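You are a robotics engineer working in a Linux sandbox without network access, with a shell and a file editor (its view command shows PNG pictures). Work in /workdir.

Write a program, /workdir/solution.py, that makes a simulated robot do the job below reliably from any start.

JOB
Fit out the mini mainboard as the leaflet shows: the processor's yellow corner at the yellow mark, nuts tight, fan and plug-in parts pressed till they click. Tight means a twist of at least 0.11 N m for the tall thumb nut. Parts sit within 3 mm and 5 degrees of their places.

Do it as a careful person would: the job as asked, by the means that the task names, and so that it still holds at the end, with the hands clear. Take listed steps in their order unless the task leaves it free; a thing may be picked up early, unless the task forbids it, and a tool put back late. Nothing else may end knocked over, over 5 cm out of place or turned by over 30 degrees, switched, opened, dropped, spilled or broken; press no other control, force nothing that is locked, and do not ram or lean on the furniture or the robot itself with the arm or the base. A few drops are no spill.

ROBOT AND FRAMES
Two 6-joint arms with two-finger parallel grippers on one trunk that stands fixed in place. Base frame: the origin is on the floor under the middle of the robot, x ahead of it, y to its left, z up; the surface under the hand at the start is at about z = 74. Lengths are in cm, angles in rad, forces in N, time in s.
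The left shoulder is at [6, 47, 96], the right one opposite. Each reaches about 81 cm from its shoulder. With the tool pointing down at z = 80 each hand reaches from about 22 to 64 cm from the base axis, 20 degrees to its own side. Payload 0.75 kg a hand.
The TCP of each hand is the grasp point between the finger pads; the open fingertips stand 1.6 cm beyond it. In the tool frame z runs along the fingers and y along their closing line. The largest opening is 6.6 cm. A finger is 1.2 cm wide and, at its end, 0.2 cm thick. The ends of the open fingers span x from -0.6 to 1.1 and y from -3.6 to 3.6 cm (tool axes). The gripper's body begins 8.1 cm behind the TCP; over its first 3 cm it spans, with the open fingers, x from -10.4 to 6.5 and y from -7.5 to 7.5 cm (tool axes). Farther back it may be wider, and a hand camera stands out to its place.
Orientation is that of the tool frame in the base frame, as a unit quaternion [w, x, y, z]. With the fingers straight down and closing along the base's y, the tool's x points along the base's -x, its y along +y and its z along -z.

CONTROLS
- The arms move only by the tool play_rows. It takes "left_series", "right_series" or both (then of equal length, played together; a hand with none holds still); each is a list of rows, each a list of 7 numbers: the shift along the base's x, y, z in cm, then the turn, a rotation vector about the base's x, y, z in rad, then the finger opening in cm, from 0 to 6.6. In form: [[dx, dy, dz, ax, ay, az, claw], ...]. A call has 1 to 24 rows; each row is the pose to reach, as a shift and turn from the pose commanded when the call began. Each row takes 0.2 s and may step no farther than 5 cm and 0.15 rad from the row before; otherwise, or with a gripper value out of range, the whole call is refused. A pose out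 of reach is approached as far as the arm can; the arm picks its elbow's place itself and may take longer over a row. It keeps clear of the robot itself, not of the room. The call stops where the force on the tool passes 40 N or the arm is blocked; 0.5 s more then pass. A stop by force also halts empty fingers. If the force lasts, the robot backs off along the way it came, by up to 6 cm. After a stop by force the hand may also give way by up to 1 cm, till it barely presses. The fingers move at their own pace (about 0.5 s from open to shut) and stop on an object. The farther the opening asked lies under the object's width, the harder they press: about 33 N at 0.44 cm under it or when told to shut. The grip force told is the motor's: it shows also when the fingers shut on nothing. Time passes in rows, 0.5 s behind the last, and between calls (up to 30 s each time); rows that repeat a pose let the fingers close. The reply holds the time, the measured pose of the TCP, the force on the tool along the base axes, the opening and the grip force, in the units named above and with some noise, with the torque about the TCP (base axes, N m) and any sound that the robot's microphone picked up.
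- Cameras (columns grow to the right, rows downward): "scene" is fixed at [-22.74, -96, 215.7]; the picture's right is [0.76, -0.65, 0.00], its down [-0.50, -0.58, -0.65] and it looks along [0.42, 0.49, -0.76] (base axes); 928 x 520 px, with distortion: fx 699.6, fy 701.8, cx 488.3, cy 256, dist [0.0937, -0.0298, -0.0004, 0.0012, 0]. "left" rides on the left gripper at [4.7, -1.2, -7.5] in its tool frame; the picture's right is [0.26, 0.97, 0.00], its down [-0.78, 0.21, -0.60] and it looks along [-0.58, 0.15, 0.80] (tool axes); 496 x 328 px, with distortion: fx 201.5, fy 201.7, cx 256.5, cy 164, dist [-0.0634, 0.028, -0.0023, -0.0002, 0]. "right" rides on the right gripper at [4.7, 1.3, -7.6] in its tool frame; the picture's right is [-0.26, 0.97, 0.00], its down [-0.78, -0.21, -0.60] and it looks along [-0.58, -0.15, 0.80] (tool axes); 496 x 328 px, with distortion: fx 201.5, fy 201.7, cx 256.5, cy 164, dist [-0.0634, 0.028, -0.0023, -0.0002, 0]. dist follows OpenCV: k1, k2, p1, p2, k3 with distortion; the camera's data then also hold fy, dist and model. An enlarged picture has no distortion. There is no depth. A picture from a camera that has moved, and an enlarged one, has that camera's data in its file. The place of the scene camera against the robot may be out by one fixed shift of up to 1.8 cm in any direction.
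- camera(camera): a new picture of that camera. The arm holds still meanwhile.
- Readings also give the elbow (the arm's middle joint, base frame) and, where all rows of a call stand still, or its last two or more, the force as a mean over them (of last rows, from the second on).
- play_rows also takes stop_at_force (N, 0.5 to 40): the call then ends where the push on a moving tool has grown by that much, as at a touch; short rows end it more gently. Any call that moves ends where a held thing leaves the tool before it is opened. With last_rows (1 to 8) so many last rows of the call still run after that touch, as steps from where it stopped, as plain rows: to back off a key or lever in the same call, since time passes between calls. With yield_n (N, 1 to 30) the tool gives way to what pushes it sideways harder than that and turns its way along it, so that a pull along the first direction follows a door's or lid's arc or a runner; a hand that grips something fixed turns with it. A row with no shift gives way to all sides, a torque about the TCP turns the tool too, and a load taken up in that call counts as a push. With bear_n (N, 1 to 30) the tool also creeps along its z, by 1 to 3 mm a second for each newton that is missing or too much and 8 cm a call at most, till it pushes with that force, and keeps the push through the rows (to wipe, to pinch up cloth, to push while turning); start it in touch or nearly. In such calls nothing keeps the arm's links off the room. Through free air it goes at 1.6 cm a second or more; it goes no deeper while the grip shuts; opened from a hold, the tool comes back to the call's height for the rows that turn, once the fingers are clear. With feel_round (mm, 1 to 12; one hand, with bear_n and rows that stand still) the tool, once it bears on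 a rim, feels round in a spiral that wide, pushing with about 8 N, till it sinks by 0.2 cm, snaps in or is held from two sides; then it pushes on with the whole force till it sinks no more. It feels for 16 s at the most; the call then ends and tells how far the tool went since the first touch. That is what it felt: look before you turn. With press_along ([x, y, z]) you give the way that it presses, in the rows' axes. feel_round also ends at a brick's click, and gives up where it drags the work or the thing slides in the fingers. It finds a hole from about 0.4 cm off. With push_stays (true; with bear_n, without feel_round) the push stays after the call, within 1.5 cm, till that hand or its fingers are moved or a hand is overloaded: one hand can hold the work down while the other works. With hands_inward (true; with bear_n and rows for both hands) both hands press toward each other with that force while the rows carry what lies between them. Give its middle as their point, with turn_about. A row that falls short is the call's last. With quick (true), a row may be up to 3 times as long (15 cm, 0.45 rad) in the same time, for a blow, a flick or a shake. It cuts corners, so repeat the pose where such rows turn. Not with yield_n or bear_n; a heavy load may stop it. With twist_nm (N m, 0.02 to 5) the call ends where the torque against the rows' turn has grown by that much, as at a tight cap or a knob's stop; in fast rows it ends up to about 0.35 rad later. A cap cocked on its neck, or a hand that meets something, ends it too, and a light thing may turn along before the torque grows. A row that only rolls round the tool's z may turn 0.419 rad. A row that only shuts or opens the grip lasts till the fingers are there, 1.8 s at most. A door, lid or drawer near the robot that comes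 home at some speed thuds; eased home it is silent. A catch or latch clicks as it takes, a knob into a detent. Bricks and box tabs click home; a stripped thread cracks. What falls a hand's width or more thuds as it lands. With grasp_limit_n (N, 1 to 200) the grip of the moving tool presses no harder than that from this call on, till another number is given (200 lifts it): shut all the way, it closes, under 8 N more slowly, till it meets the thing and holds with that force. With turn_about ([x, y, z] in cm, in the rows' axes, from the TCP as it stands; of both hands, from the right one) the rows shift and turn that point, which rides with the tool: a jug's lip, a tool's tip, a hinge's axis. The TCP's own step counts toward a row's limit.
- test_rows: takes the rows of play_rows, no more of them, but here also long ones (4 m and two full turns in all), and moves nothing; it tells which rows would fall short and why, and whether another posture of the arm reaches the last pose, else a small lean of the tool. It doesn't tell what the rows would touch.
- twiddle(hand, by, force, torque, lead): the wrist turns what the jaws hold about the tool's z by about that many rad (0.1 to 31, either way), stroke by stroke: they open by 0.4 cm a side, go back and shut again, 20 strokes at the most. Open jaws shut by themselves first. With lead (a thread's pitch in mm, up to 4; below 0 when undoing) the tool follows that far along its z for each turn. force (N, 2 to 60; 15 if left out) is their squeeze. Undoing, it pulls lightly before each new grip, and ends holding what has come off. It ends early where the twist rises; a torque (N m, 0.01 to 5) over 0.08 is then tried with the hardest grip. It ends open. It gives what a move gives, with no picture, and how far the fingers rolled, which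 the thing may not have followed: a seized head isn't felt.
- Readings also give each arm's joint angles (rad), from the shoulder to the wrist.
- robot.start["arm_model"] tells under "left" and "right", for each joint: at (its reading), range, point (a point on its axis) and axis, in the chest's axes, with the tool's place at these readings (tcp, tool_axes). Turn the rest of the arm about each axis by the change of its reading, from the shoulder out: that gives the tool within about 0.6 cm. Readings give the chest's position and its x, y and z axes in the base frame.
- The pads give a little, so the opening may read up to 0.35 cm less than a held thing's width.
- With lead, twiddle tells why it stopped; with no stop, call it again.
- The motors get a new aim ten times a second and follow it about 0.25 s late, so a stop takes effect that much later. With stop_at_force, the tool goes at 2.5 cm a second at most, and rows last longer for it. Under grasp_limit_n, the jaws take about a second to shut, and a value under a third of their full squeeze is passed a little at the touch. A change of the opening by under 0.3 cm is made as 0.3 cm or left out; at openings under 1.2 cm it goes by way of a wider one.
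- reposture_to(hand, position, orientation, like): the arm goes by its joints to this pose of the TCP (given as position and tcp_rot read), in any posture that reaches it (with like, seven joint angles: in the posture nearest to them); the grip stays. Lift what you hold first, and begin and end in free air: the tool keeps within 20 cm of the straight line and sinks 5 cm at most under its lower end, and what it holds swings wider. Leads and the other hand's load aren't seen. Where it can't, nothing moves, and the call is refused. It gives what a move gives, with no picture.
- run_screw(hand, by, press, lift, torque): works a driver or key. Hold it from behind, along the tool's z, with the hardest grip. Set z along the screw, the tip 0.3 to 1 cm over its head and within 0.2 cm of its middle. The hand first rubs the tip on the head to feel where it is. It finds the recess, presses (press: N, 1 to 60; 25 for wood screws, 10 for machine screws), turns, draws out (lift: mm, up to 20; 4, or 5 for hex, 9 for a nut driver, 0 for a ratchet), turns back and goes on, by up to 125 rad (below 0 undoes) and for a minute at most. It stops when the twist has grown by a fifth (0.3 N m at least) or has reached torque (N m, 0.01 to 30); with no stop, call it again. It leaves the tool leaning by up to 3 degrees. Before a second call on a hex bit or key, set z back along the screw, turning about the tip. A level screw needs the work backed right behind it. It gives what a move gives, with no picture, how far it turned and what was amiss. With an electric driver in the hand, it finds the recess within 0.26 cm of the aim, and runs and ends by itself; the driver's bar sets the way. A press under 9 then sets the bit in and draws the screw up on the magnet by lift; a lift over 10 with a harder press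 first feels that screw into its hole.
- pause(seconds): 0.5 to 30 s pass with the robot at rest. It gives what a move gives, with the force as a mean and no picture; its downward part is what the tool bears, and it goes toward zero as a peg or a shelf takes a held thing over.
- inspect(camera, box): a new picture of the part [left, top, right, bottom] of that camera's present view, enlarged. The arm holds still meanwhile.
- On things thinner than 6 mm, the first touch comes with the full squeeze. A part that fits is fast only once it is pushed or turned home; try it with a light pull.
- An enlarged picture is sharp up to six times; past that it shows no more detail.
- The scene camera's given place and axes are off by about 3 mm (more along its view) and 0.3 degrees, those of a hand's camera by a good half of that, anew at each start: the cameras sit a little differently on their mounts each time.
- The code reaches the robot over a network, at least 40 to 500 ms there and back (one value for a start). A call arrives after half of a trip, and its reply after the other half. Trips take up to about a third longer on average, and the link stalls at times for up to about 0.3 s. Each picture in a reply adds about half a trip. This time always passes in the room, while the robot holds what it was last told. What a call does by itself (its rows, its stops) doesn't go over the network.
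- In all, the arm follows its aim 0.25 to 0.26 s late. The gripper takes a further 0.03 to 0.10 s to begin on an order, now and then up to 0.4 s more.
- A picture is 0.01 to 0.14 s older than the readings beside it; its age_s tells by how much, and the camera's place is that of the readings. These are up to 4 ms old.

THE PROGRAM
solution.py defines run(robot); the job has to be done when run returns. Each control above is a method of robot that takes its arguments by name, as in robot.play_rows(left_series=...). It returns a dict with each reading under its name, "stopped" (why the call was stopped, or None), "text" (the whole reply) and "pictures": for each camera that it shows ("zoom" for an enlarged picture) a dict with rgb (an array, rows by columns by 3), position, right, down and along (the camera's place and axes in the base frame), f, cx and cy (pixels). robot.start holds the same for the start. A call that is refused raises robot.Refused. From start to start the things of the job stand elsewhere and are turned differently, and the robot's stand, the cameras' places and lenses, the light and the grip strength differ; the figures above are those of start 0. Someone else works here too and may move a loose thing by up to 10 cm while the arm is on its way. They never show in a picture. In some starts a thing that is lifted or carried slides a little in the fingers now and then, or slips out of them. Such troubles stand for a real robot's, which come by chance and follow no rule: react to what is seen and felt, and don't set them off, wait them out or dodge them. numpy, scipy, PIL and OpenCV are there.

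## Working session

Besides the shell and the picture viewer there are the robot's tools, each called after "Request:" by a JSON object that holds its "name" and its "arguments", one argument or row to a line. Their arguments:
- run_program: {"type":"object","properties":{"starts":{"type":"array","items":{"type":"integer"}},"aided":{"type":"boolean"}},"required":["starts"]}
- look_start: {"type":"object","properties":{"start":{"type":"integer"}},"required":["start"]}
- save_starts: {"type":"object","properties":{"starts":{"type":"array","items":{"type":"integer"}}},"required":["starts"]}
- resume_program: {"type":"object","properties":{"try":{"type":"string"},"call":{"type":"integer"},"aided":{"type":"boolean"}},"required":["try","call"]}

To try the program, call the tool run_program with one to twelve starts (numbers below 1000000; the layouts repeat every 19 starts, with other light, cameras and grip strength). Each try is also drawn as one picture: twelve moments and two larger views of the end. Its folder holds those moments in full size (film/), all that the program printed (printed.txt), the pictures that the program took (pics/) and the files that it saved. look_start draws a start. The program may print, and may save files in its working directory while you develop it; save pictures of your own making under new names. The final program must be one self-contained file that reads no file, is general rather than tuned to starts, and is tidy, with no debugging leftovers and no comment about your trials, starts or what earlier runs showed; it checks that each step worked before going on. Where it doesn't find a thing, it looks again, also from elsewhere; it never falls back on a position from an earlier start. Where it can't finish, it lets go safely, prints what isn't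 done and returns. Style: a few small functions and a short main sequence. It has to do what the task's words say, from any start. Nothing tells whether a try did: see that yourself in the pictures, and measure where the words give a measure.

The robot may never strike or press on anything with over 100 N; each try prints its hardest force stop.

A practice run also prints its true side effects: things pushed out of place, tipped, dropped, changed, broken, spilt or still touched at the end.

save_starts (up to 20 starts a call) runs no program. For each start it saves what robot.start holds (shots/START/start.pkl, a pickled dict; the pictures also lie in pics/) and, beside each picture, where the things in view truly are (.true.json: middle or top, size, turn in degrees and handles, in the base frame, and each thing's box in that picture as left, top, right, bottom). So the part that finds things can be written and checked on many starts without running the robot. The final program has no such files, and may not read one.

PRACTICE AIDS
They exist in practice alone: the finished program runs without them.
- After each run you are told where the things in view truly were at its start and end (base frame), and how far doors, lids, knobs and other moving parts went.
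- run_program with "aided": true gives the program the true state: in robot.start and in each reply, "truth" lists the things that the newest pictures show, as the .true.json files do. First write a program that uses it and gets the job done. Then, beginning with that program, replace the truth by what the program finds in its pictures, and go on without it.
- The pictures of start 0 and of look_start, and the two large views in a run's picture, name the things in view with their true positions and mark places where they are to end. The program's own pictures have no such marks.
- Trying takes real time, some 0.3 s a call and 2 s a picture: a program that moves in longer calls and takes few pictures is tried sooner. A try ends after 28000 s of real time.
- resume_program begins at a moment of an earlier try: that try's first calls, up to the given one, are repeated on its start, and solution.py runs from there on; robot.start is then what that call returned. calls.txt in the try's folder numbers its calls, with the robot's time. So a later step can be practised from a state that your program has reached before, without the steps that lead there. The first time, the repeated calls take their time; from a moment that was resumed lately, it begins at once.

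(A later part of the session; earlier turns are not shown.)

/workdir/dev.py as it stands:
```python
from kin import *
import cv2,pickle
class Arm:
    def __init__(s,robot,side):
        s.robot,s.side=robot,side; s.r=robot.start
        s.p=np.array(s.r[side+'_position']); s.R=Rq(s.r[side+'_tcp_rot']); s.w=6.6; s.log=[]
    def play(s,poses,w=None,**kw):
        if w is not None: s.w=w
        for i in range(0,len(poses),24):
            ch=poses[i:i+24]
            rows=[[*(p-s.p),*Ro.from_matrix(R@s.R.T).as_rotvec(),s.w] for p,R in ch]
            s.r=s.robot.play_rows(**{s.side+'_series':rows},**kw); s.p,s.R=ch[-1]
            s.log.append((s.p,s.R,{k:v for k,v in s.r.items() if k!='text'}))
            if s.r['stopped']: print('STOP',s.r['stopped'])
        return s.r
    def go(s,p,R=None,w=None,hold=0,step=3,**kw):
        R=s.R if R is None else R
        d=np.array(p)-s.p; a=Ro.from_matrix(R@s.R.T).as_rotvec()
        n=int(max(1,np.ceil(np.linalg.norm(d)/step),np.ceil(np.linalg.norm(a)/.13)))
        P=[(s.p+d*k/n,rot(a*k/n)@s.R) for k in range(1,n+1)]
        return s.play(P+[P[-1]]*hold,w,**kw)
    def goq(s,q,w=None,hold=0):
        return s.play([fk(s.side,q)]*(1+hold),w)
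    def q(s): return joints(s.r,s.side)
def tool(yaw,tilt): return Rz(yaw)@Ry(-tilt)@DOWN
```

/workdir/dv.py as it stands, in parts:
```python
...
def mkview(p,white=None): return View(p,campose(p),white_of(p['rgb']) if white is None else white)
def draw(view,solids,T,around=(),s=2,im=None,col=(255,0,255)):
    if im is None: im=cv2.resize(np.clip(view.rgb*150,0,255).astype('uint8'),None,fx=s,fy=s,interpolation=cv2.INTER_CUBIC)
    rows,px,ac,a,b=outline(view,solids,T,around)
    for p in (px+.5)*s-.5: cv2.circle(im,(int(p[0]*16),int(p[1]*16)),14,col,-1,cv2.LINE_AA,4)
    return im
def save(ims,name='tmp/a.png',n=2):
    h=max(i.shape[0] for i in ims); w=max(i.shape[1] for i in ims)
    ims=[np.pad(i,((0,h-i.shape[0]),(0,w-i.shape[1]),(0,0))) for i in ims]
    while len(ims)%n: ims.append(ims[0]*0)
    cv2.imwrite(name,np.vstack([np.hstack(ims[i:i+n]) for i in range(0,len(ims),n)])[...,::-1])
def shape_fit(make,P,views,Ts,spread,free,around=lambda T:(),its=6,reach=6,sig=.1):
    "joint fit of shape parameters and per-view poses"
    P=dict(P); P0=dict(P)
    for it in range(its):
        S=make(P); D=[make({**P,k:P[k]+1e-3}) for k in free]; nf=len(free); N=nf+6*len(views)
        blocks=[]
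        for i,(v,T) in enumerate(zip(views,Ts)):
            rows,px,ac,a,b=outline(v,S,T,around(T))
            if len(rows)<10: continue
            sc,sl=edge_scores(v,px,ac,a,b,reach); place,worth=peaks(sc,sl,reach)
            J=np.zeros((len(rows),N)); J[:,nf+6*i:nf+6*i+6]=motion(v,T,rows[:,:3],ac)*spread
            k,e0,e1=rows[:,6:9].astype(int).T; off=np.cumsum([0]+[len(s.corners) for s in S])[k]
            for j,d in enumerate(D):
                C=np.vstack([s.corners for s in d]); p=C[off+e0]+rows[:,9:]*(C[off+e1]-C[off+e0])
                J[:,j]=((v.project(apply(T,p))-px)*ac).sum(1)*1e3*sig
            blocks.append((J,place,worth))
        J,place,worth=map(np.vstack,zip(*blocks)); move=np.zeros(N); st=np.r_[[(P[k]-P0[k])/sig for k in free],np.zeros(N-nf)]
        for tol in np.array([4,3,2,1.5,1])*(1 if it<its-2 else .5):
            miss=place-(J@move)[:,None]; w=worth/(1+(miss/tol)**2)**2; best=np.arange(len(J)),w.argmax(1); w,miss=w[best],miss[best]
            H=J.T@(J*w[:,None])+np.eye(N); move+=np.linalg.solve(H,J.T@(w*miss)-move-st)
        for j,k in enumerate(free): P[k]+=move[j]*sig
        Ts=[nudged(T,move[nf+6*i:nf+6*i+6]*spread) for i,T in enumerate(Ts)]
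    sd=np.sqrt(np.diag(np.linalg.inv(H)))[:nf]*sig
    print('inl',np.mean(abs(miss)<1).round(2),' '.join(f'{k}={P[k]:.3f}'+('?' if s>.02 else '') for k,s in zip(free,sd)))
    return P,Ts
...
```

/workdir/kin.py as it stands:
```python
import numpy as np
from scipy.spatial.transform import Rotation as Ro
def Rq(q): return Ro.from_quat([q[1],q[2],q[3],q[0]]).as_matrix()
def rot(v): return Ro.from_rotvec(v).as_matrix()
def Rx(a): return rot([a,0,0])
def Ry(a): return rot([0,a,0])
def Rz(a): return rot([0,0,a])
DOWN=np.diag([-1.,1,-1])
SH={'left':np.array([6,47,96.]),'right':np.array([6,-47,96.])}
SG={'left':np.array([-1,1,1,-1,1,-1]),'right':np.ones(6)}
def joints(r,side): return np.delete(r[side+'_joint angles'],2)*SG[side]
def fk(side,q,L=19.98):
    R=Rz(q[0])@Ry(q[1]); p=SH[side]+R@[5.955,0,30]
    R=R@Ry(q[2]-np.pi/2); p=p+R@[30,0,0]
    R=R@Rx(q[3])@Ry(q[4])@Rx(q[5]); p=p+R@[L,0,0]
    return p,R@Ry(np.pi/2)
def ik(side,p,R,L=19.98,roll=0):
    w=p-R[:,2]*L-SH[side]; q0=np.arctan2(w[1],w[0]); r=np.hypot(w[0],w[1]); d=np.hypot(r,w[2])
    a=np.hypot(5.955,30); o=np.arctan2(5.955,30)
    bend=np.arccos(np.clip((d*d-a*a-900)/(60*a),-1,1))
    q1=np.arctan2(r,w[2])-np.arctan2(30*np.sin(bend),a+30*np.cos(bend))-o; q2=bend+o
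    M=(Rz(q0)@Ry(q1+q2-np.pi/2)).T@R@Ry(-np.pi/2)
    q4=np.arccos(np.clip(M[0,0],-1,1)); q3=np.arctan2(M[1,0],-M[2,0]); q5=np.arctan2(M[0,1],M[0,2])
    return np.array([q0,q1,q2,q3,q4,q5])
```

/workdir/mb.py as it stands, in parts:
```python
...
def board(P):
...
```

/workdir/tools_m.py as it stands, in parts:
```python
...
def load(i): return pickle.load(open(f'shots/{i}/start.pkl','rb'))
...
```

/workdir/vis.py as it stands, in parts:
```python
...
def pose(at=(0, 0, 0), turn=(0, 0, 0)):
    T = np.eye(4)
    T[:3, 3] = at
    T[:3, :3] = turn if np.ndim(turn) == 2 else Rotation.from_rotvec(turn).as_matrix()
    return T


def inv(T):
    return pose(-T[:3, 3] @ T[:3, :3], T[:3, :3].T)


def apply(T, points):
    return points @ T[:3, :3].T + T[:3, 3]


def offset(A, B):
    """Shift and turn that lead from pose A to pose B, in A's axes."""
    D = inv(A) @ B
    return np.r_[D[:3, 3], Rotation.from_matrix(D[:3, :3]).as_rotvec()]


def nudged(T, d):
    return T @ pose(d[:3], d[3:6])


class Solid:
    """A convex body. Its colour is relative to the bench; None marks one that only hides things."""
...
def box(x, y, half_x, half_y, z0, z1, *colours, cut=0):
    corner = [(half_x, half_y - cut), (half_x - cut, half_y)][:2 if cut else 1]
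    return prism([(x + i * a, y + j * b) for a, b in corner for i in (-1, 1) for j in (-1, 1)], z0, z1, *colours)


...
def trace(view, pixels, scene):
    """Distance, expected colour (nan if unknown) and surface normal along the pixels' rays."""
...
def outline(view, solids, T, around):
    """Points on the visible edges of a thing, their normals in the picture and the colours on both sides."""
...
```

View /workdir/tmp/a.png

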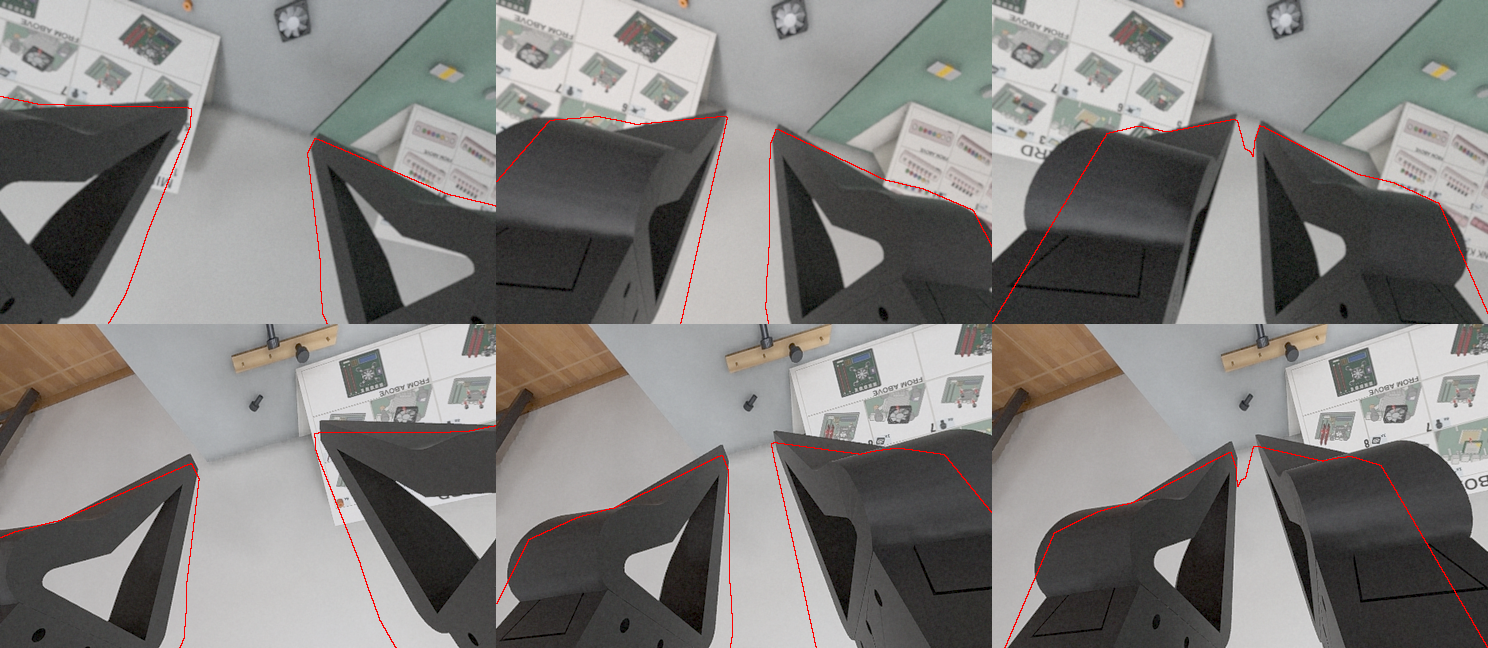

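```bash
cd /workdir; python3 - <<'E'
s=open('dv.py').read()
s=s.replace("reach=6,sig=.1):","reach=6,sig=.1,group=None):").replace("""        S=make(P); D=[make({**P,k:P[k]+1e-3}) for k in free]; nf=len(free); N=nf+6*len(views)
""","""        nf=len(free); N=nf+6*len(views); G=group or list(range(len(views)))
        if group is None: S=make(P); D=[make({**P,k:P[k]+1e-3}) for k in free]
""").replace("""            rows,px,ac,a,b=outline(v,S,T,around(T))
            if len""","""            if group: S=make(P,i); D=[make({**P,k:P[k]+1e-3},i) for k in free]
            rows,px,ac,a,b=outline(v,S,T,around(T)); i=G[i]
            if len""").replace("for i,T in enumerate(Ts)]\n    sd","for i,T in zip(G,Ts)]\n    sd")
open('dv.py','w').write(s)
E
cat > mf.py <<'E'
from mb import *
from kin import Rq
def toolpose(r,side):
    return pose(r[side+'_position'],Rq(r[side+'_tcp_rot']))
PF=dict(a=.5,x0=0.25,t=.15,zt=1.6,y0=0.,b=2.2,zb=-3.6,yb0=.3,yb1=2.1,c=2.9,zc=-4.9,d=2.7,zd=-5.7,yc0=.35,yc1=2.6,e=2.1,ye0=.4,ye1=2.7)
def fingers(P,w,col=(.18,.18,.18)):
    g=type('P',(),P); S=[]
    for s in (-1,1):
        mid=[(g.x0+i*g.b,y,g.zb) for i in (-1,1) for y in (g.yb0,g.yb1)]
        pts=[(g.x0+i*g.a,y,g.zt) for i in (-1,1) for y in (g.y0,g.y0+g.t)]+mid
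        pts2=mid+[(g.x0+i*x,y,z) for i in (-1,1) for y in (g.yc0,g.yc1) for x,z in ((g.c,g.zc),(g.d,g.zd))]+[(g.x0+i*g.e,y,-7.6) for i in (-1,1) for y in (g.ye0,g.ye1)]
        for p in (pts,pts2): S.append(Solid(np.array(p)*[1,s,1]+[0,s*w/2,0],col,col))
    return S
def sil(view,S,T):
    m=np.zeros(view.rgb.shape[:2],'uint8'); g=np.stack(np.meshgrid(np.arange(view.size[0]),np.arange(view.size[1])),-1).reshape(-1,2).astype(float)
    return np.isfinite(trace(view,g,[(S,T)])[0]).reshape(m.shape)
SKY=[box(0,0,500,500,20,21,(1,1,1),(1,1,1)),box(-30,0,1,500,-100,21,(1,1,1),(1,1,1))]
if __name__=='__main__':
    data=[]
    for st in (9,16):
        T,out,log=pickle.load(open(f'runs/007_start{st}/data.pkl','rb'))
        for o in out:
            if o['tag']!='finger': continue
            v=mkview(o['pic']); v.T=inv(toolpose(o['r'],o['side']))@v.T
            data.append((st,o['side'],v,o['r'][o['side']+'_width']))
    for k in range(4):
        Tm=data[8*k][2].T; Tm=nudged(Tm,np.mean([offset(Tm,d[2].T) for d in data[8*k:8*k+8]],0)); print(Tm[:3,3].round(3),Tm[:3,:3].T.round(4).tolist())
        for d in data[8*k:8*k+8]: d[2].T=Tm
    V=[d[2] for d in data]; Ts=[np.eye(4)]*32
    for reach in (14,6):
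      PF,Ts=shape_fit(lambda P,i:fingers(P,data[i][3]),PF,V,Ts,np.array([.02,.02,.02,.0003,.0003,.0003]),[k for k in PF if k not in('zb',)],lambda T:[(SKY,T)],reach=reach,group=[i//8 for i in range(32)])
    for k in range(4): print(offset(np.eye(4),Ts[8*k]).round(3))
    ims=[]
    for i in (0,3,5,8,11,13):
        st,side,v,w=data[i]
        im=cv2.resize(np.clip(v.rgb**.6*170,0,255).astype('uint8'),None,fx=1,fy=1); m=sil(v,fingers(PF,w),Ts[i]).astype('uint8')
        im[cv2.morphologyEx(m,cv2.MORPH_GRADIENT,np.ones((2,2)))>0]=(255,0,0); ims.append(im)
    save(ims,n=3); pickle.dump(PF,open('tmp/pf.pkl','wb'))
E
time python3 mf.py
```

```text
[ 4.678 -1.268 -7.556] [[0.2555, 0.9668, -0.0001], [-0.7764, 0.2051, -0.5959], [-0.5761, 0.1523, 0.803]]
[ 4.771  1.308 -7.523] [[-0.2563, 0.9666, 0.0009], [-0.7759, -0.2052, -0.5965], [-0.5764, -0.1536, 0.8026]]
[ 4.739 -1.248 -7.593] [[0.2572, 0.9664, 0.0013], [-0.7752, 0.2071, -0.5968], [-0.577, 0.1525, 0.8024]]
[ 4.672  1.215 -7.479] [[-0.2551, 0.9669, 0.0007], [-0.7762, -0.2043, -0.5965], [-0.5766, -0.1527, 0.8026]]
inl 0.78 a=0.571 x0=0.207 t=0.061? zt=1.822? y0=0.106 b=1.759 yb0=0.395 yb1=2.293 c=2.585 zc=-4.774 d=2.609 zd=-5.305 yc0=0.647 yc1=2.598 e=1.826? ye0=0.804 ye1=2.497?
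inl 0.78 a=0.569 x0=0.211 t=0.038? zt=1.816? y0=0.105 b=1.745 yb0=0.388 yb1=2.304 c=2.577 zc=-4.785 d=2.600 zd=-5.330 yc0=0.642 yc1=2.606 e=1.729? ye0=0.809 ye1=2.475?
[ 0.014 -0.033 -0.128 -0.002  0.001  0.001]
[ 0.168  0.253  0.089  0.001  0.001 -0.001]
[ 0.145 -0.114 -0.055 -0.001 -0.001 -0.   ]
[-0.332  0.097  0.368  0.001  0.002 -0.001]
real	0m11.711s
user	0m13.526s
sys	0m0.208s
```

View /workdir/tmp/a.png

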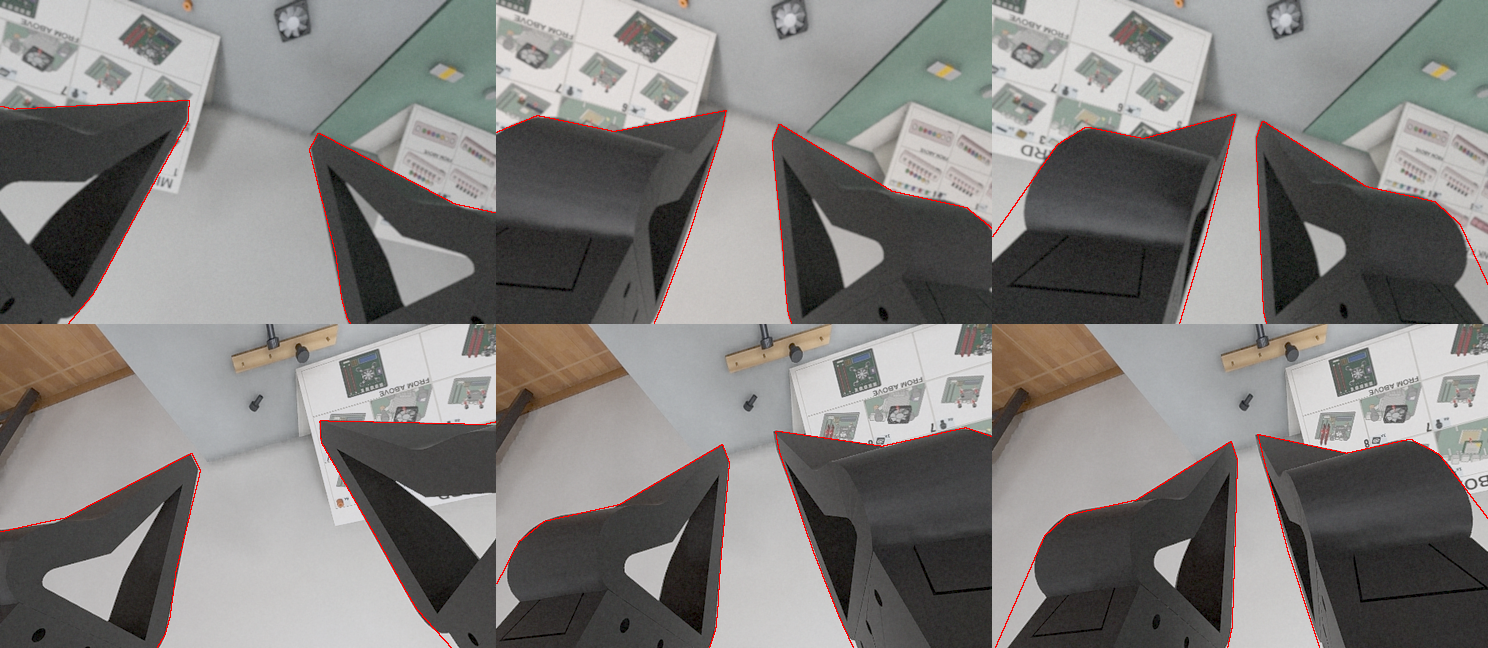

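```bash
cd /workdir; cat > mk.py <<'E'
from mf import *
import kin,sys
P,_,_=pickle.load(open('tmp/board.pkl','rb')); P['stz']=3.8; S=board(P); PF=pickle.load(open('tmp/pf.pkl','rb'))
F=[Solid(s.corners+np.sign(s.corners-s.middle)*.08) for s in fingers(PF,6.6)]
res={}; ims=[]
for st in (9,16):
    Tr,out,log=pickle.load(open(f'runs/007_start{st}/data.pkl','rb')); t=[t for t in Tr if 'mainboard' in t['name']][0]
    B=pose([*t['centre'][:2],74],Z*np.radians(t['yaw']))
    for side in ('left','right'):
        O=[o for o in out if o['side']==side]; wh=None
        fo=O[0]; v=mkview(fo['pic']); v.T=inv(toolpose(fo['r'],side))@v.T; cam=v.T
        Tf,sh,_=fit(fingers(PF,6.6),np.eye(4),np.array([.2,.2,.2,.003,.003,.003]),[v],[(SKY,np.eye(4))]); cam=inv(Tf)@cam
        for o in O:
            if o['tag']!='board': continue
            Tt=toolpose(o['r'],side); v=mkview(o['pic']); v.T=Tt@cam; v.covers=[(F,Tt)]
            # errors are turns about the tool
            def spread(sp,sr):
                M=np.zeros((6,6)); M[:3,:3]=np.eye(3)*sp; c=apply(inv(B),Tt[:3,3])
                for k in range(3): M[3+k,3+k]=sr; M[:3,3+k]=np.cross(np.eye(3)[k],-c)*sr
                return M
            T,sh,d=fit(S,B,spread(.7,.05),[v],[(BENCH,B)],rounds=6)
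            true=B@inv(T)@Tt; e=np.r_[true[:3,3]-Tt[:3,3],np.degrees(Rotation.from_matrix(true[:3,:3]@Tt[:3,:3].T).as_rotvec())]
            q=kin.joints(o['r'],side); qt=kin.ik(side,true[:3,3],true[:3,:3]); dq=(qt-q+np.pi)%(2*np.pi)-np.pi
            print(st,side[0],round(sh,2),e.round(1),'q',q.round(1),'dq',np.degrees(dq).round(1))
            res.setdefault((st,side),[]).append((q,Tt,true,sh,o))
            if len(res[st,side])<4: ims.append(draw(v,S,T,[(BENCH,T)],1))
pickle.dump(res,open('tmp/kin.pkl','wb')); save(ims,n=3)
E
time python3 mk.py
```

```text
9 l 0.83 [ 0.1 -0.2 -0.2 -1.1  1.   4.7] q [-1.   0.4  1.8  0.5  0.7 -1.1] dq [-0.1  0.9 -1.2 -0.5  1.2 -4.4]
9 l 0.86 [-0.  -0.3 -0.3  0.2  0.5  4.2] q [-0.8  0.4  1.5 -0.   1.2 -0.2] dq [-0.2  0.8 -0.8 -0.   0.4 -4.5]
9 l 0.8 [-0.2 -0.1 -0.2  0.9  1.6  3.4] q [-0.4  1.   0.6 -0.4  1.6  1.6] dq [-0.2 -0.3  1.1 -0.  -0.6 -3.7]
9 l 0.9 [-0.2 -0.2 -0.3  0.1  0.2  4.1] q [-0.7  0.8  0.8 -0.1  1.6  1.1] dq [-0.1 -0.   0.6 -0.4 -0.6 -4.2]
9 l 0.87 [-0.1 -0.1 -0.3  0.1  0.   3.9] q [-0.8  0.7  1.  -0.   1.5 -0.6] dq [-0.1  0.1  0.5 -0.1 -0.5 -4.1]
9 l 0.83 [ 0.1 -0.3 -0.2 -0.8  1.5  4.7] q [-1.   0.4  1.8  0.4  0.6 -0.8] dq [-0.   1.1 -1.8 -0.8  1.6 -4.1]
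9 l 0.86 [-0.1 -0.2 -0.3 -0.   0.6  4.3] q [-0.6  0.5  1.3 -0.1  1.3  0.7] dq [-0.2  0.2  0.3 -0.1 -0.4 -4.6]
9 l 0.89 [ 0.   0.  -0.3 -0.8  0.4  3.9] q [-1.   0.7  1.   0.1  1.4 -1.1] dq [ 0.2  0.2  0.1 -0.4 -0.1 -3.7]
9 l 0.83 [-0.1 -0.1 -0.3  0.3  0.1  4.1] q [-0.7  0.6  1.1  0.   1.5  0.5] dq [ 0.   0.4 -0.2 -0.4 -0.  -4.1]
9 l 0.87 [-0.   0.1 -0.3  0.   0.1  4. ] q [-0.9  0.9  0.7 -0.   1.6  0. ] dq [ 0.2 -0.2  0.9 -0.5 -0.7 -3.8]
9 l 0.85 [-0.1 -0.1 -0.3  0.3 -0.1  4. ] q [-0.8  0.7  0.9 -0.   1.6 -0.3] dq [-0.1  0.2  0.4 -0.1 -0.5 -4.2]
9 l 0.84 [-0.3 -0.  -0.3  0.5  0.6  4.2] q [-0.6  0.9  0.9 -0.1  1.4  1. ] dq [-0.2 -0.   0.6  0.1 -0.3 -4.4]
9 l 0.83 [ 0.1  0.1 -0.3 -1.4  0.   3.8] q [-1.1  0.6  1.2  0.4  1.2 -1.5] dq [ 0.2  0.3  0.1 -0.4 -0.3 -3.9]
9 l 0.87 [-0.1 -0.1 -0.4  0.1  0.5  4.1] q [-0.7  0.7  1.1 -0.1  1.3  0.7] dq [-0.1  0.2  0.1 -0.2 -0.4 -4.3]
9 l 0.9 [-0.  -0.3 -0.3  0.5  0.7  4. ] q [-0.8  0.6  1.3 -0.1  1.1  0.3] dq [-0.3  0.9 -1.   0.1  0.6 -4.4]
9 l 0.89 [-0.  -0.2 -0.4  0.3  0.8  4.2] q [-0.7  0.6  1.3 -0.1  1.2  0.7] dq [-0.1  0.6 -0.4 -0.   0.  -4.3]
9 r 0.87 [ 0.5 -1.2 -0.4  0.2  3.  -2.6] q [ 1.1  0.5  1.6 -0.6  0.7  1.2] dq [-1.9 -0.2  0.2  4.2  0.6 -2.1]
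9 r 0.8 [ 0.  -0.6 -0.3  1.3  3.2 -0.6] q [ 0.9  0.9  0.9 -0.   1.2  0.2] dq [-1.5  0.1  0.4  3.7  0.6 -1.7]
9 r 0.85 [ 0.  -0.5 -0.2  0.8  3.7 -0.5] q [ 1.   0.6  1.2 -0.1  1.3  0.8] dq [-1.7  0.1  0.1  3.7  0.9 -1.9]
9 r 0.84 [ 0.4 -0.1  0.1  1.6  1.8 -1.5] q [ 0.6  0.6  1.6  0.6  0.7 -1.2] dq [-1.1  0.4 -0.6  2.6  1.1 -0.5]
9 r 0.83 [ 0.6 -0.5 -0.5  0.8  2.6 -2.1] q [ 0.9  0.4  1.8 -0.1  0.5  0.1] dq [-1.6  0.9 -0.5  4.2  0.6 -2.1]
9 r 0.88 [ 0.1 -0.6 -0.3  0.9  3.6 -0.4] q [ 1.   0.8  0.9 -0.1  1.3  0.5] dq [-1.6 -0.1  0.4  3.8  0.9 -1.9]
9 r 0.86 [ 0.1 -0.6 -0.2  0.6  3.9 -0.5] q [ 1.1  0.7  1.1 -0.1  1.2  0.9] dq [-1.8  0.1 -0.1  4.   1.2 -2.2]
9 r 0.87 [ 0.2 -0.   0.6  2.3  1.8  0.1] q [ 0.5  1.   0.7  0.6  1.5 -1.6] dq [-0.9  1.3 -2.5  2.9  2.3 -0.2]
9 r 0.84 [ 0.3 -0.3 -0.5  1.1  2.5 -1.9] q [ 0.8  0.5  1.7  0.1  0.6 -0.1] dq [-1.4  0.9 -0.6  3.7  0.7 -1.7]
9 r 0.82 [ 0.4 -0.4 -0.5  0.8  2.5 -1.8] q [ 0.8  0.5  1.7  0.1  0.6 -0.1] dq [-1.3  0.8 -0.5  3.6  0.9 -1.5]
9 r 0.83 [ 0.3 -0.2 -0.2  1.1  2.5 -1.7] q [ 0.8  0.4  1.7  0.2  0.7 -0.4] dq [-1.3  0.7 -0.7  3.3  1.1 -1.1]
9 r 0.92 [ 0.  -0.5 -0.1  1.1  3.5 -0.3] q [0.9 0.8 1.  0.  1.3 0.1] dq [-1.6  0.3 -0.1  3.7  1.2 -1.8]
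9 r 0.94 [ 0.1 -0.7 -0.4  0.6  3.9 -0.4] q [ 1.1  0.8  0.9 -0.2  1.4  1. ] dq [-1.8  0.1  0.2  3.9  1.  -1.9]
9 r 0.87 [ 0.2 -0.8 -0.4  0.7  3.9 -0.8] q [ 1.1  0.8  0.9 -0.3  1.3  1.3] dq [-1.8 -0.5  0.8  3.9  0.4 -1.8]
9 r 0.85 [ 0.2 -0.6 -0.2  0.5  3.8 -1.3] q [ 1.   0.6  1.3 -0.1  1.   0.5] dq [-1.8  0.3 -0.6  4.1  1.6 -1.9]
9 r 0.83 [ 0.2 -1.1 -0.5  0.3  4.  -0.7] q [ 1.2  0.9  0.8 -0.4  1.4  1.5] dq [-1.8 -1.6  3.1  3.8 -0.9 -1.4]
16 l 0.85 [ 0.4  0.8 -0.6  1.3  1.7  1.9] q [-1.3  0.6  1.5  0.5  0.9 -1.2] dq [ 1.1  0.6 -0.3 -1.9  1.3  0.7]
16 l 0.86 [-0.   0.3 -0.3  1.2  2.9  0.9] q [-1.1  0.6  1.1  0.   1.3 -0.4] dq [ 0.8  1.3 -2.  -1.9  3.   0.3]
16 l 0.81 [ 0.   0.2  0.  -0.3  1.8 -0.2] q [-0.6  1.   0.6 -0.4  1.5  1.4] dq [ 0.6  1.7 -3.1 -1.3  2.9 -0.5]
16 l 0.84 [ 0.3  0.8 -0.6  1.4  1.8  2. ] q [-1.2  0.5  1.5  0.4  0.8 -1. ] dq [ 1.   0.5 -0.3 -1.8  1.6  0.4]
16 l 0.89 [-0.1  0.3 -0.1  0.6  2.3  0.5] q [-0.8  0.6  1.1 -0.1  1.3  0.4] dq [ 0.6  0.9 -1.4 -1.4  2.5  0.1]
16 l 0.87 [-0.   0.4 -0.2  0.9  2.3  0.3] q [-0.9  0.7  0.8 -0.   1.7  0.3] dq [ 0.6  1.3 -1.9 -1.2  2.6  0.2]
16 l 0.85 [ 0.   0.4 -0.4  0.3  2.1  0.4] q [-0.9  0.9  0.8 -0.1  1.4  0.4] dq [ 0.8  0.9 -1.  -1.4  1.6  0.2]
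16 l 0.92 [-0.   0.5 -0.4  1.   2.1  0.8] q [-1.   0.8  1.  -0.   1.3  0.1] dq [ 0.7  0.9 -0.9 -1.1  2.   0. ]
16 l 0.88 [ 0.   0.4 -0.2  0.5  2.2  0.2] q [-0.9  0.7  1.  -0.1  1.3  0.5] dq [ 0.8  0.7 -0.9 -1.5  1.9  0.7]
16 l 0.93 [ 0.1  0.5 -0.3  1.   2.6  0.8] q [-1.   0.8  0.9 -0.   1.4 -0.4] dq [ 0.9  1.2 -1.8 -1.6  2.7  0.2]
16 l 0.77 [ 0.2  0.5 -0.4  0.4  2.2  1.2] q [-0.8  0.5  1.7 -0.3  0.5  0.5] dq [ 0.8  0.5 -0.4 -1.2  1.7 -0.4]
16 l 0.87 [ 0.1  0.5 -0.4  0.8  2.3  0.9] q [-1.   0.9  0.9  0.   1.2 -0.2] dq [ 0.8  1.2 -1.8 -1.5  2.6  0.2]
16 l 0.81 [ 0.   0.4 -0.2  0.2  2.4  0.2] q [-0.9  0.8  0.9 -0.1  1.4  0.9] dq [ 0.9  1.2 -1.7 -1.8  2.4  0.6]
16 l 0.81 [-0.   0.5 -0.3  1.3  2.3  0.6] q [-1.   0.7  1.  -0.   1.4  0.1] dq [ 0.7  1.1 -1.3 -1.3  2.5  0.2]
16 l 0.81 [ 0.5  1.  -0.7  1.3  1.6  2. ] q [-1.3  0.7  1.3  0.6  1.1 -1.6] dq [ 1.1  0.3  0.2 -1.8  1.   0.5]
16 l 0.86 [ 0.4  0.9 -0.6  1.3  1.8  1.9] q [-1.2  0.5  1.7  0.4  0.7 -0.9] dq [ 1.1  0.5 -0.3 -2.3  1.5  1.1]
16 r 0.89 [ 0.4 -0.2 -0.4 -2.3 -1.4  0.2] q [ 0.9  0.4  1.6 -0.1  0.9  0.5] dq [ 0.5  1.1 -0.9 -2.9  1.1  1.6]
16 r 0.85 [ 0.5 -0.4 -0.3 -2.5 -1.8 -0. ] q [ 1.1  0.3  1.7 -0.2  1.   0.9] dq [ 0.5  1.  -0.6 -3.2  1.2  1.8]
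16 r 0.87 [-0.4  0.1 -0.6 -3.3  1.2  1.2] q [ 0.3  0.6  1.4  0.6  1.3 -1.9] dq [ 1.3  1.1 -1.7 -3.2  1.6  2.8]
16 r 0.83 [-0.2  0.1 -0.8 -3.3  0.9  1. ] q [ 0.4  0.7  1.3  0.5  1.3 -1.8] dq [ 1.2  1.7 -2.3 -3.1  1.8  2.5]
16 r 0.85 [-0.1  0.1 -0.8 -2.2 -0.7  0.9] q [ 0.8  0.2  2.1  0.2  0.5 -0.3] dq [ 1.3  1.5 -0.5 -4.6 -0.1  3.9]
16 r 0.85 [ 0.4 -0.3 -0.3 -2.7 -1.5 -0.2] q [ 1.   0.6  1.3 -0.1  1.2  1.4] dq [ 0.6  1.2 -1.2 -2.9  1.5  1.7]
16 r 0.83 [ 0.5 -0.2 -0.2 -2.1 -2.   0.3] q [ 1.   0.6  1.5 -0.3  1.   1.3] dq [ 0.4  0.9 -0.7 -3.3  1.1  1.5]
16 r 0.9 [ 0.3 -0.3 -0.3 -3.2 -1.4 -0.6] q [ 0.8  0.6  1.1  0.   1.6 -0. ] dq [ 0.7  1.3 -1.6 -3.   1.6  1.7]
16 r 0.83 [-0.   0.1 -0.6 -3.4  0.5 -0. ] q [ 0.4  0.8  1.   0.3  1.5 -1.8] dq [ 1.1  1.9 -2.8 -2.9  2.3  2.4]
16 r 0.8 [ 0.4 -0.3 -0.3 -2.7 -1.3 -0.4] q [ 0.8  0.7  1.1 -0.   1.4 -1.3] dq [ 0.5  1.3 -1.5 -2.7  1.4  1.4]
16 r 0.8 [-0.2  0.4 -0.8 -2.2 -0.3  0.7] q [ 0.8  0.2  2.1  0.2  0.4 -0.3] dq [ 1.4  1.5 -0.9 -5.5  0.4  4.9]
16 r 0.84 [ 0.5 -0.3 -0.2 -2.2 -1.7 -0.2] q [ 1.   0.6  1.4 -0.2  1.1  1.3] dq [ 0.4  0.9 -1.  -2.9  1.2  1.5]
16 r 0.84 [ 0.5 -0.3 -0.2 -2.8 -1.9 -0.4] q [ 0.9  0.7  1.  -0.2  1.6 -0.7] dq [ 0.5  1.3 -1.7 -2.9  1.6  1.4]
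16 r 0.89 [ 0.3 -0.2 -0.  -2.8 -1.8 -1. ] q [ 0.8  0.7  0.9 -0.2  1.7 -0.8] dq [ 0.7  1.3 -1.7 -2.9  1.6  1.7]
16 r 0.86 [-0.1  0.1 -0.7 -2.3 -0.3  0.8] q [ 0.8  0.1  2.2  0.3  0.6 -0.6] dq [ 1.2  1.4 -0.7 -3.7  0.3  3. ]
16 r 0.85 [ 0.3 -0.2 -0.1 -3.1 -1.7 -0.8] q [ 0.8  1.   0.7 -0.1  1.6 -0.7] dq [ 0.7  2.3 -3.5 -2.9  2.6  1.5]
real	0m11.712s
user	0m22.825s
sys	0m0.180s
```

```bash
cd /workdir; cat > mk2.py <<'E'
from mf import *
import kin
from scipy.optimize import least_squares
res=pickle.load(open('tmp/kin.pkl','rb'))
def grav(q):
    a2=q[1]+.196; a3=q[1]+q[2]-np.pi/2; p,R=kin.fk('left',q); h=np.array([np.cos(q[0]),np.sin(q[0]),0]); zt=R[:,2]@h
    t5=zt*.1; t3=np.cos(a3)*.6+t5; t2=np.sin(a2)*.8+t3
    return np.array([0,t2,t3,0,t5,0])
def model(x,side,q):
    p,R=kin.fk(side,q+x[:6]+grav(q)*np.r_[0,x[6],x[7],0,x[8],0]); return pose(x[9:12],x[12:15])@pose(p-[45,0,75],R)@pose(x[15:18],x[18:21])
for name,sd in (('offs',[.05]*6+[1e-6]*3+[.05,.05,1e-4,1e-6,1e-6,.005]+[.05]*3+[.002]*3),('+grav',[.05]*6+[.02]*3+[.05,.05,1e-4,1e-6,1e-6,.005]+[.05]*3+[.002]*3),('+tool',[.05]*6+[.02]*3+[.05,.05,1e-4,1e-6,1e-6,.005]+[.5]*3+[.02]*3),('+base',[.05]*6+[.02]*3+[.5,.5,.5,.02,.02,.02]+[.5]*3+[.02]*3)):
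  sd=np.array(sd); print(name)
  for (st,side),D in res.items():
    Q=[kin.ik(side,d[1][:3,3],d[1][:3,:3]) for d in D]
    def E(x): return np.array([np.r_[(M:=pose([45,0,75])@model(x,side,q))[:3,3]-d[2][:3,3],offset(M,d[2])[3:]] for q,d in zip(Q,D)])
    r=least_squares(lambda u:np.r_[(E(u*sd)/[.05,.05,.05,.003,.003,.003]).ravel(),u],np.zeros(21)); x=r.x*sd; e=E(x)
    print(st,side[0],'rms',e[:,:3].std(0).round(2),np.degrees(e[:,3:].std(0)).round(2),'off',np.degrees(x[:9]).round(1),x[9:12].round(2),np.degrees(x[12:15]).round(1),x[15:18].round(2),np.degrees(x[18:]).round(1))
np.set_printoptions(suppress=True,linewidth=200)
for st in (9,16):
  Tr,out,log=pickle.load(open(f'runs/007_start{st}/data.pkl','rb'))
  for side in log:
    L=log[side]; qc=np.array([kin.ik(side,p,R) for p,R,r in L]); qm=np.array([kin.joints(r,side) for p,R,r in L]); e=((qc-qm+np.pi)%(2*np.pi)-np.pi)[1:]*1000; d=np.diff(qc,axis=0)
    print(st,side,' | '.join(f'{np.median(e[d[:,j]>.05,j]):.0f}±{e[d[:,j]>.05,j].std():.0f} {np.median(e[d[:,j]<-.05,j]):.0f}±{e[d[:,j]<-.05,j].std():.0f}' for j in range(6)))
E
time python3 mk2.py
```

```text
offs
9 l rms [0.05 0.07 0.04] [0.21 0.27 0.22] off [ 0.   0.5 -0.6 -0.3  0.3 -3.7 -0.   0.   0. ] [-0.06  0.06 -0.  ] [-0.  -0.   0.4] [-0.08  0.02  0.15] [-0.1  0.1 -0. ]
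9 r rms [0.06 0.09 0.13] [0.2  0.24 0.17] off [-1.3 -0.  -0.1  3.4  1.2 -1.1 -0.  -0.  -0. ] [-0.02 -0.03 -0.  ] [0.  0.  0.2] [-0.11 -0.12  0.25] [-0.1  0.3 -0. ]
16 l rms [0.06 0.05 0.07] [0.14 0.22 0.14] off [ 0.8  0.3  0.  -1.8  1.4  0.1 -0.  -0.  -0. ] [ 0.11 -0.11 -0.  ] [ 0.  -0.  -0.4] [-0.05  0.01  0.01] [-0.3  0.2  0. ]
16 r rms [0.08 0.08 0.1 ] [0.28 0.15 0.11] off [ 0.8  0.2 -0.  -2.9  1.2  1.9 -0.  -0.   0. ] [ 0.25  0.3  -0.  ] [-0.  -0.   0.1] [-0.04 -0.08  0.26] [ 0.2 -0.1  0. ]
+grav
9 l rms [0.05 0.07 0.04] [0.22 0.26 0.22] off [ 0.   0.8 -1.3 -0.3  0.3 -3.7 -0.3  1.2  0.9] [-0.07  0.06 -0.  ] [-0.  -0.   0.4] [-0.09  0.02  0.14] [-0.1  0.1 -0. ]
9 r rms [0.06 0.09 0.11] [0.19 0.25 0.17] off [-1.3  0.8 -0.8  3.4  1.2 -1.1 -0.6  1.1 -1.4] [-0.04 -0.06 -0.  ] [0.  0.  0.3] [-0.13 -0.11  0.21] [-0.1  0.3 -0. ]
16 l rms [0.06 0.05 0.07] [0.14 0.22 0.14] off [ 0.8  0.4  0.8 -1.8  1.5  0.1 -0.  -1.6 -0.3] [ 0.09 -0.09 -0.  ] [ 0.  -0.  -0.4] [-0.06  0.01  0.02] [-0.2  0.2  0. ]
16 r rms [0.08 0.1  0.06] [0.3  0.21 0.11] off [ 0.8  1.2 -0.  -2.9  1.3  1.9 -0.7 -0.5 -1.3] [ 0.18  0.22 -0.  ] [-0.  -0.   0.1] [-0.09 -0.1   0.21] [ 0.1 -0.1  0. ]
+tool
9 l rms [0.05 0.07 0.04] [0.2  0.26 0.22] off [ 0.   0.5 -0.9 -0.3  0.4 -3.1 -0.1  0.6  1.1] [-0.06  0.05 -0.  ] [-0.  -0.   0.5] [-0.08  0.05  0.28] [-0.1  0.2 -0.5]
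9 r rms [0.07 0.08 0.11] [0.17 0.22 0.19] off [-1.3  0.1 -0.1  3.3  1.2 -1.1 -0.3  0.1 -1.2] [-0.03 -0.04 -0.  ] [0.  0.  0.1] [-0.07 -0.15  0.45] [-0.2  0.4 -0.2]
16 l rms [0.06 0.05 0.06] [0.14 0.23 0.13] off [ 0.9  0.3  0.9 -1.8  1.4  0.   0.  -1.7 -0.3] [ 0.08 -0.08 -0.  ] [ 0.  -0.  -0.4] [-0.06  0.01  0.05] [-0.3  0.3  0. ]
16 r rms [0.08 0.08 0.05] [0.31 0.2  0.13] off [ 0.8  0.9  0.3 -2.9  1.4  1.6 -0.5 -1.3 -0.8] [0.18 0.21 0.  ] [-0.   0.   0.1] [-0.07 -0.12  0.33] [ 0.2 -0.   0.3]
+base
9 l rms [0.05 0.06 0.04] [0.2  0.23 0.22] off [ 0.   0.6 -1.  -0.3  0.4 -3.1 -0.3  0.3  1.3] [-0.31  0.24 -0.27] [0.4 0.3 0.4] [-0.11  0.06  0.34] [-0.1  0.1 -0.5]
9 r rms [0.06 0.08 0.09] [0.18 0.18 0.17] off [-1.1 -0.3 -0.3  3.1  1.2 -0.9 -0.4  0.2 -0.4] [-0.23 -0.34 -0.75] [-0.3  0.8  0.1] [-0.13 -0.13  0.45] [ 0.2  0.2 -0.1]
16 l rms [0.04 0.04 0.04] [0.13 0.23 0.13] off [ 0.9 -0.8  0.9 -2.   1.4  0.   0.6 -0.8 -0.1] [ 0.36 -0.26 -0.13] [ 0.1 -0.4 -0.5] [ 0.01 -0.04 -0.04] [-0.1  0.3  0. ]
16 r rms [0.06 0.08 0.06] [0.25 0.12 0.12] off [ 0.7 -1.5  0.8 -2.8  1.4  1.6  0.2 -0.3 -0.7] [ 0.32  0.38 -1.02] [-0.6  0.4  0.1] [ 0.   -0.06  0.32] [ 0.2 -0.2  0.3]
9 left -6±2 -7±4 | 14±17 -14±18 | -5±19 -13±27 | 19±13 18±8 | -9±25 -1±17 | -8±11 -16±9
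9 right 6±4 8±4 | 17±14 -10±5 | -9±9 -33±27 | -11±11 -14±19 | 12±22 -8±17 | 17±18 3±14
16 left -4±3 -7±3 | 11±17 -18±20 | 8±22 -10±26 | 19±11 17±8 | -12±23 -3±19 | -2±12 -15±9
16 right 5±4 2±6 | 4±10 -11±6 | 4±5 -11±14 | -10±20 -3±17 | 5±13 -6±14 | 8±21 -6±6
real	0m6.801s
user	0m6.913s
sys	0m0.072s
```

```bash
cd /workdir
cat > solution.py <<'E'
import sys; sys.path.insert(0,'/workdir')
from dev import *
def run(robot):
    a=Arm(robot,'left'); out=[]
    def sync(p,R):
        a.r=robot.reposture_to(hand='left',position=list(p),orientation=list(np.roll(Ro.from_matrix(R).as_quat(),1))); a.p=np.array(p,float); a.R=R
    sync([36,3,84],tool(0,.1))
    q0=ik('left',a.p,a.R)
    def rec(tag,q,pic=False):
        r=a.goq(q); p=robot.inspect(camera='left',box=[100,0,400,196])['pictures']['zoom'] if pic else None
        out.append((tag,q.copy(),{k:v for k,v in r.items() if k!='text'},p))
    for j,(amp,st) in enumerate([(12,2),(24,4),(24,4),(28,4),(24,4),(28,4)]):
        seq=list(range(0,amp+1,st))+list(range(amp-st,-amp-1,-st))+list(range(-amp+st,1,st))
        for d in seq: rec(j,q0+np.eye(6)[j]*d*1e-3,pic=True)
    for k in range(5):
        r=robot.pause(seconds=1); print(r['left_position'],r['left_joint angles'],r['left_mean force'])
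    # touch the table
    a.go([36,3,90]); a.go([33,10.5,90],DOWN,w=0,hold=3); a.go([33,10.5,78],step=1)
    for z in np.arange(77.6,71.9,-.4):
        r=a.go([33,10.5,z],hold=2); print('z',round(z,1),r['left_position'],r['left_mean force'])
    a.go([33,10.5,76.2]); 
    for y in np.arange(10.2,6,-.4):
        r=a.go([33,y,76.2],hold=2); print('y',round(y,1),r['left_position'],r['left_mean force'])
    a.go([33,11,90])
    pickle.dump((robot.start['truth'],out),open('data.pkl','wb'))
E
```

```text
(no output)
```

Request:
{"name": "run_program", "arguments": {
  "starts": [3],
  "aided": true
}}

```text
start 3: the program crashed; ended at 164 s after 336 calls; force stops 1, the hardest at 44 N; side effects: none; picture: runs/008_start3/film.png
truly, at the start (base frame, cm): green mainboard middle [37.5, -0.7, 76.0], turned -84.0 degrees; processor middle [31.1, 18.0, 75.7], turned -71.0 degrees; low cooler middle [41.1, 16.9, 75.5], turned -9.0 degrees; orange spacer middle [24.9, 1.3, 74.6], turned -104.0 degrees; orange spacer middle [24.1, 10.8, 74.6], turned -150.0 degrees; orange spacer middle [31.9, 24.6, 74.6], turned -136.0 degrees; orange spacer middle [29.9, 28.7, 74.6], turned -167.0 degrees; tall thumb nut middle [43.4, -16.9, 75.0], turned -93.0 degrees; tall thumb nut middle [46.2, -22.1, 76.4], turned -90.0 degrees; tall thumb nut middle [52.0, -28.8, 75.0], turned 164.0 degrees; tall thumb nut middle [57.8, -34.0, 75.0], turned 10.0 degrees; red memory module middle [32.8, -16.2, 76.2], turned -86.0 degrees; red memory module middle [33.0, -20.3, 76.2], turned -86.0 degrees; small fan middle [41.8, 27.0, 74.6], turned -61.0 degrees; blue drive middle [28.2, -37.5, 74.6], turned -7.0 degrees; gold heat sink middle [53.8, -38.9, 74.8], turned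 -92.0 degrees
truly, at the end (base frame, cm): green mainboard middle [37.5, -0.7, 76.0], turned -84.0 degrees; processor middle [31.1, 18.0, 75.7], turned -71.0 degrees; low cooler middle [41.1, 16.9, 75.5], turned -9.0 degrees; orange spacer middle [24.9, 1.3, 74.6], turned -104.0 degrees; orange spacer middle [24.1, 10.8, 74.6], turned -150.0 degrees; orange spacer middle [31.9, 24.6, 74.6], turned -136.0 degrees; orange spacer middle [29.9, 28.7, 74.6], turned -167.0 degrees; tall thumb nut middle [43.4, -16.9, 75.0], turned -93.0 degrees; tall thumb nut middle [46.2, -22.1, 76.4], turned -90.0 degrees; tall thumb nut middle [52.0, -28.8, 75.0], turned 164.0 degrees; tall thumb nut middle [57.8, -34.0, 75.0], turned 10.0 degrees; red memory module middle [32.8, -16.2, 76.2], turned -86.0 degrees; red memory module middle [33.0, -20.3, 76.2], turned -86.0 degrees; small fan middle [41.8, 27.0, 74.6], turned -61.0 degrees; blue drive middle [28.2, -37.5, 74.6], turned -7.0 degrees; gold heat sink middle [53.8, -38.9, 74.8], turned -92.0 degrees
[35.72, 3.43, 82.79] [1.004, 0.737, 0.0, 1.23, -0.093, 1.152, 1.044] [-0.7, 1.21, 0.31]
[35.72, 3.42, 82.79] [1.004, 0.737, 0.0, 1.23, -0.093, 1.152, 1.044] [-0.76, 1.08, 0.17]
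[35.73, 3.42, 82.79] [1.004, 0.737, 0.0, 1.23, -0.093, 1.152, 1.044] [-0.42, 0.87, 0.21]
[35.73, 3.42, 82.78] [1.004, 0.737, 0.0, 1.23, -0.093, 1.152, 1.044] [-0.7, 0.99, 0.28]
[35.73, 3.41, 82.75] [1.004, 0.737, 0.0, 1.23, -0.093, 1.152, 1.044] [-0.62, 0.77, 0.43]
z 77.6 [32.84, 10.62, 77.22] [0.35, -0.6, 1.08]
z 77.2 [32.83, 10.62, 76.83] [0.18, -0.33, 1.07]
z 76.8 [32.8, 10.7, 76.26] [-0.75, 0.59, 0.9]
z 76.4 [32.82, 10.67, 76.04] [0.13, 0.34, 1.5]
z 76.0 [32.82, 10.71, 75.61] [0.41, -0.78, 1.49]
z 75.6 [32.82, 10.7, 75.48] [-1.03, 1.85, 7.12]
z 75.2 [32.83, 10.7, 75.47] [-2.27, 3.91, 14.78]
z 74.8 [32.84, 10.7, 75.47] [-4.2, 6.67, 21.18]
z 74.4 [32.85, 10.7, 75.47] [-6.56, 9.25, 27.24]
z 74.0 [32.85, 10.7, 75.46] [-8.39, 12.12, 33.91]
STOP stopped in row 2 (left hand): the force on the tool passed its limit at 44 N (the readings are from after the stop); the commanded pose is now the measured one
Traceback (most recent call last):
  File "solution.py", line 20, in run
    r=a.go([33,10.5,z],hold=2); print('z',round(z,1),r['left_position'],r['left_mean force'])
                                                                        ~^^^^^^^^^^^^^^^^^^^
KeyError: 'left_mean force'
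```

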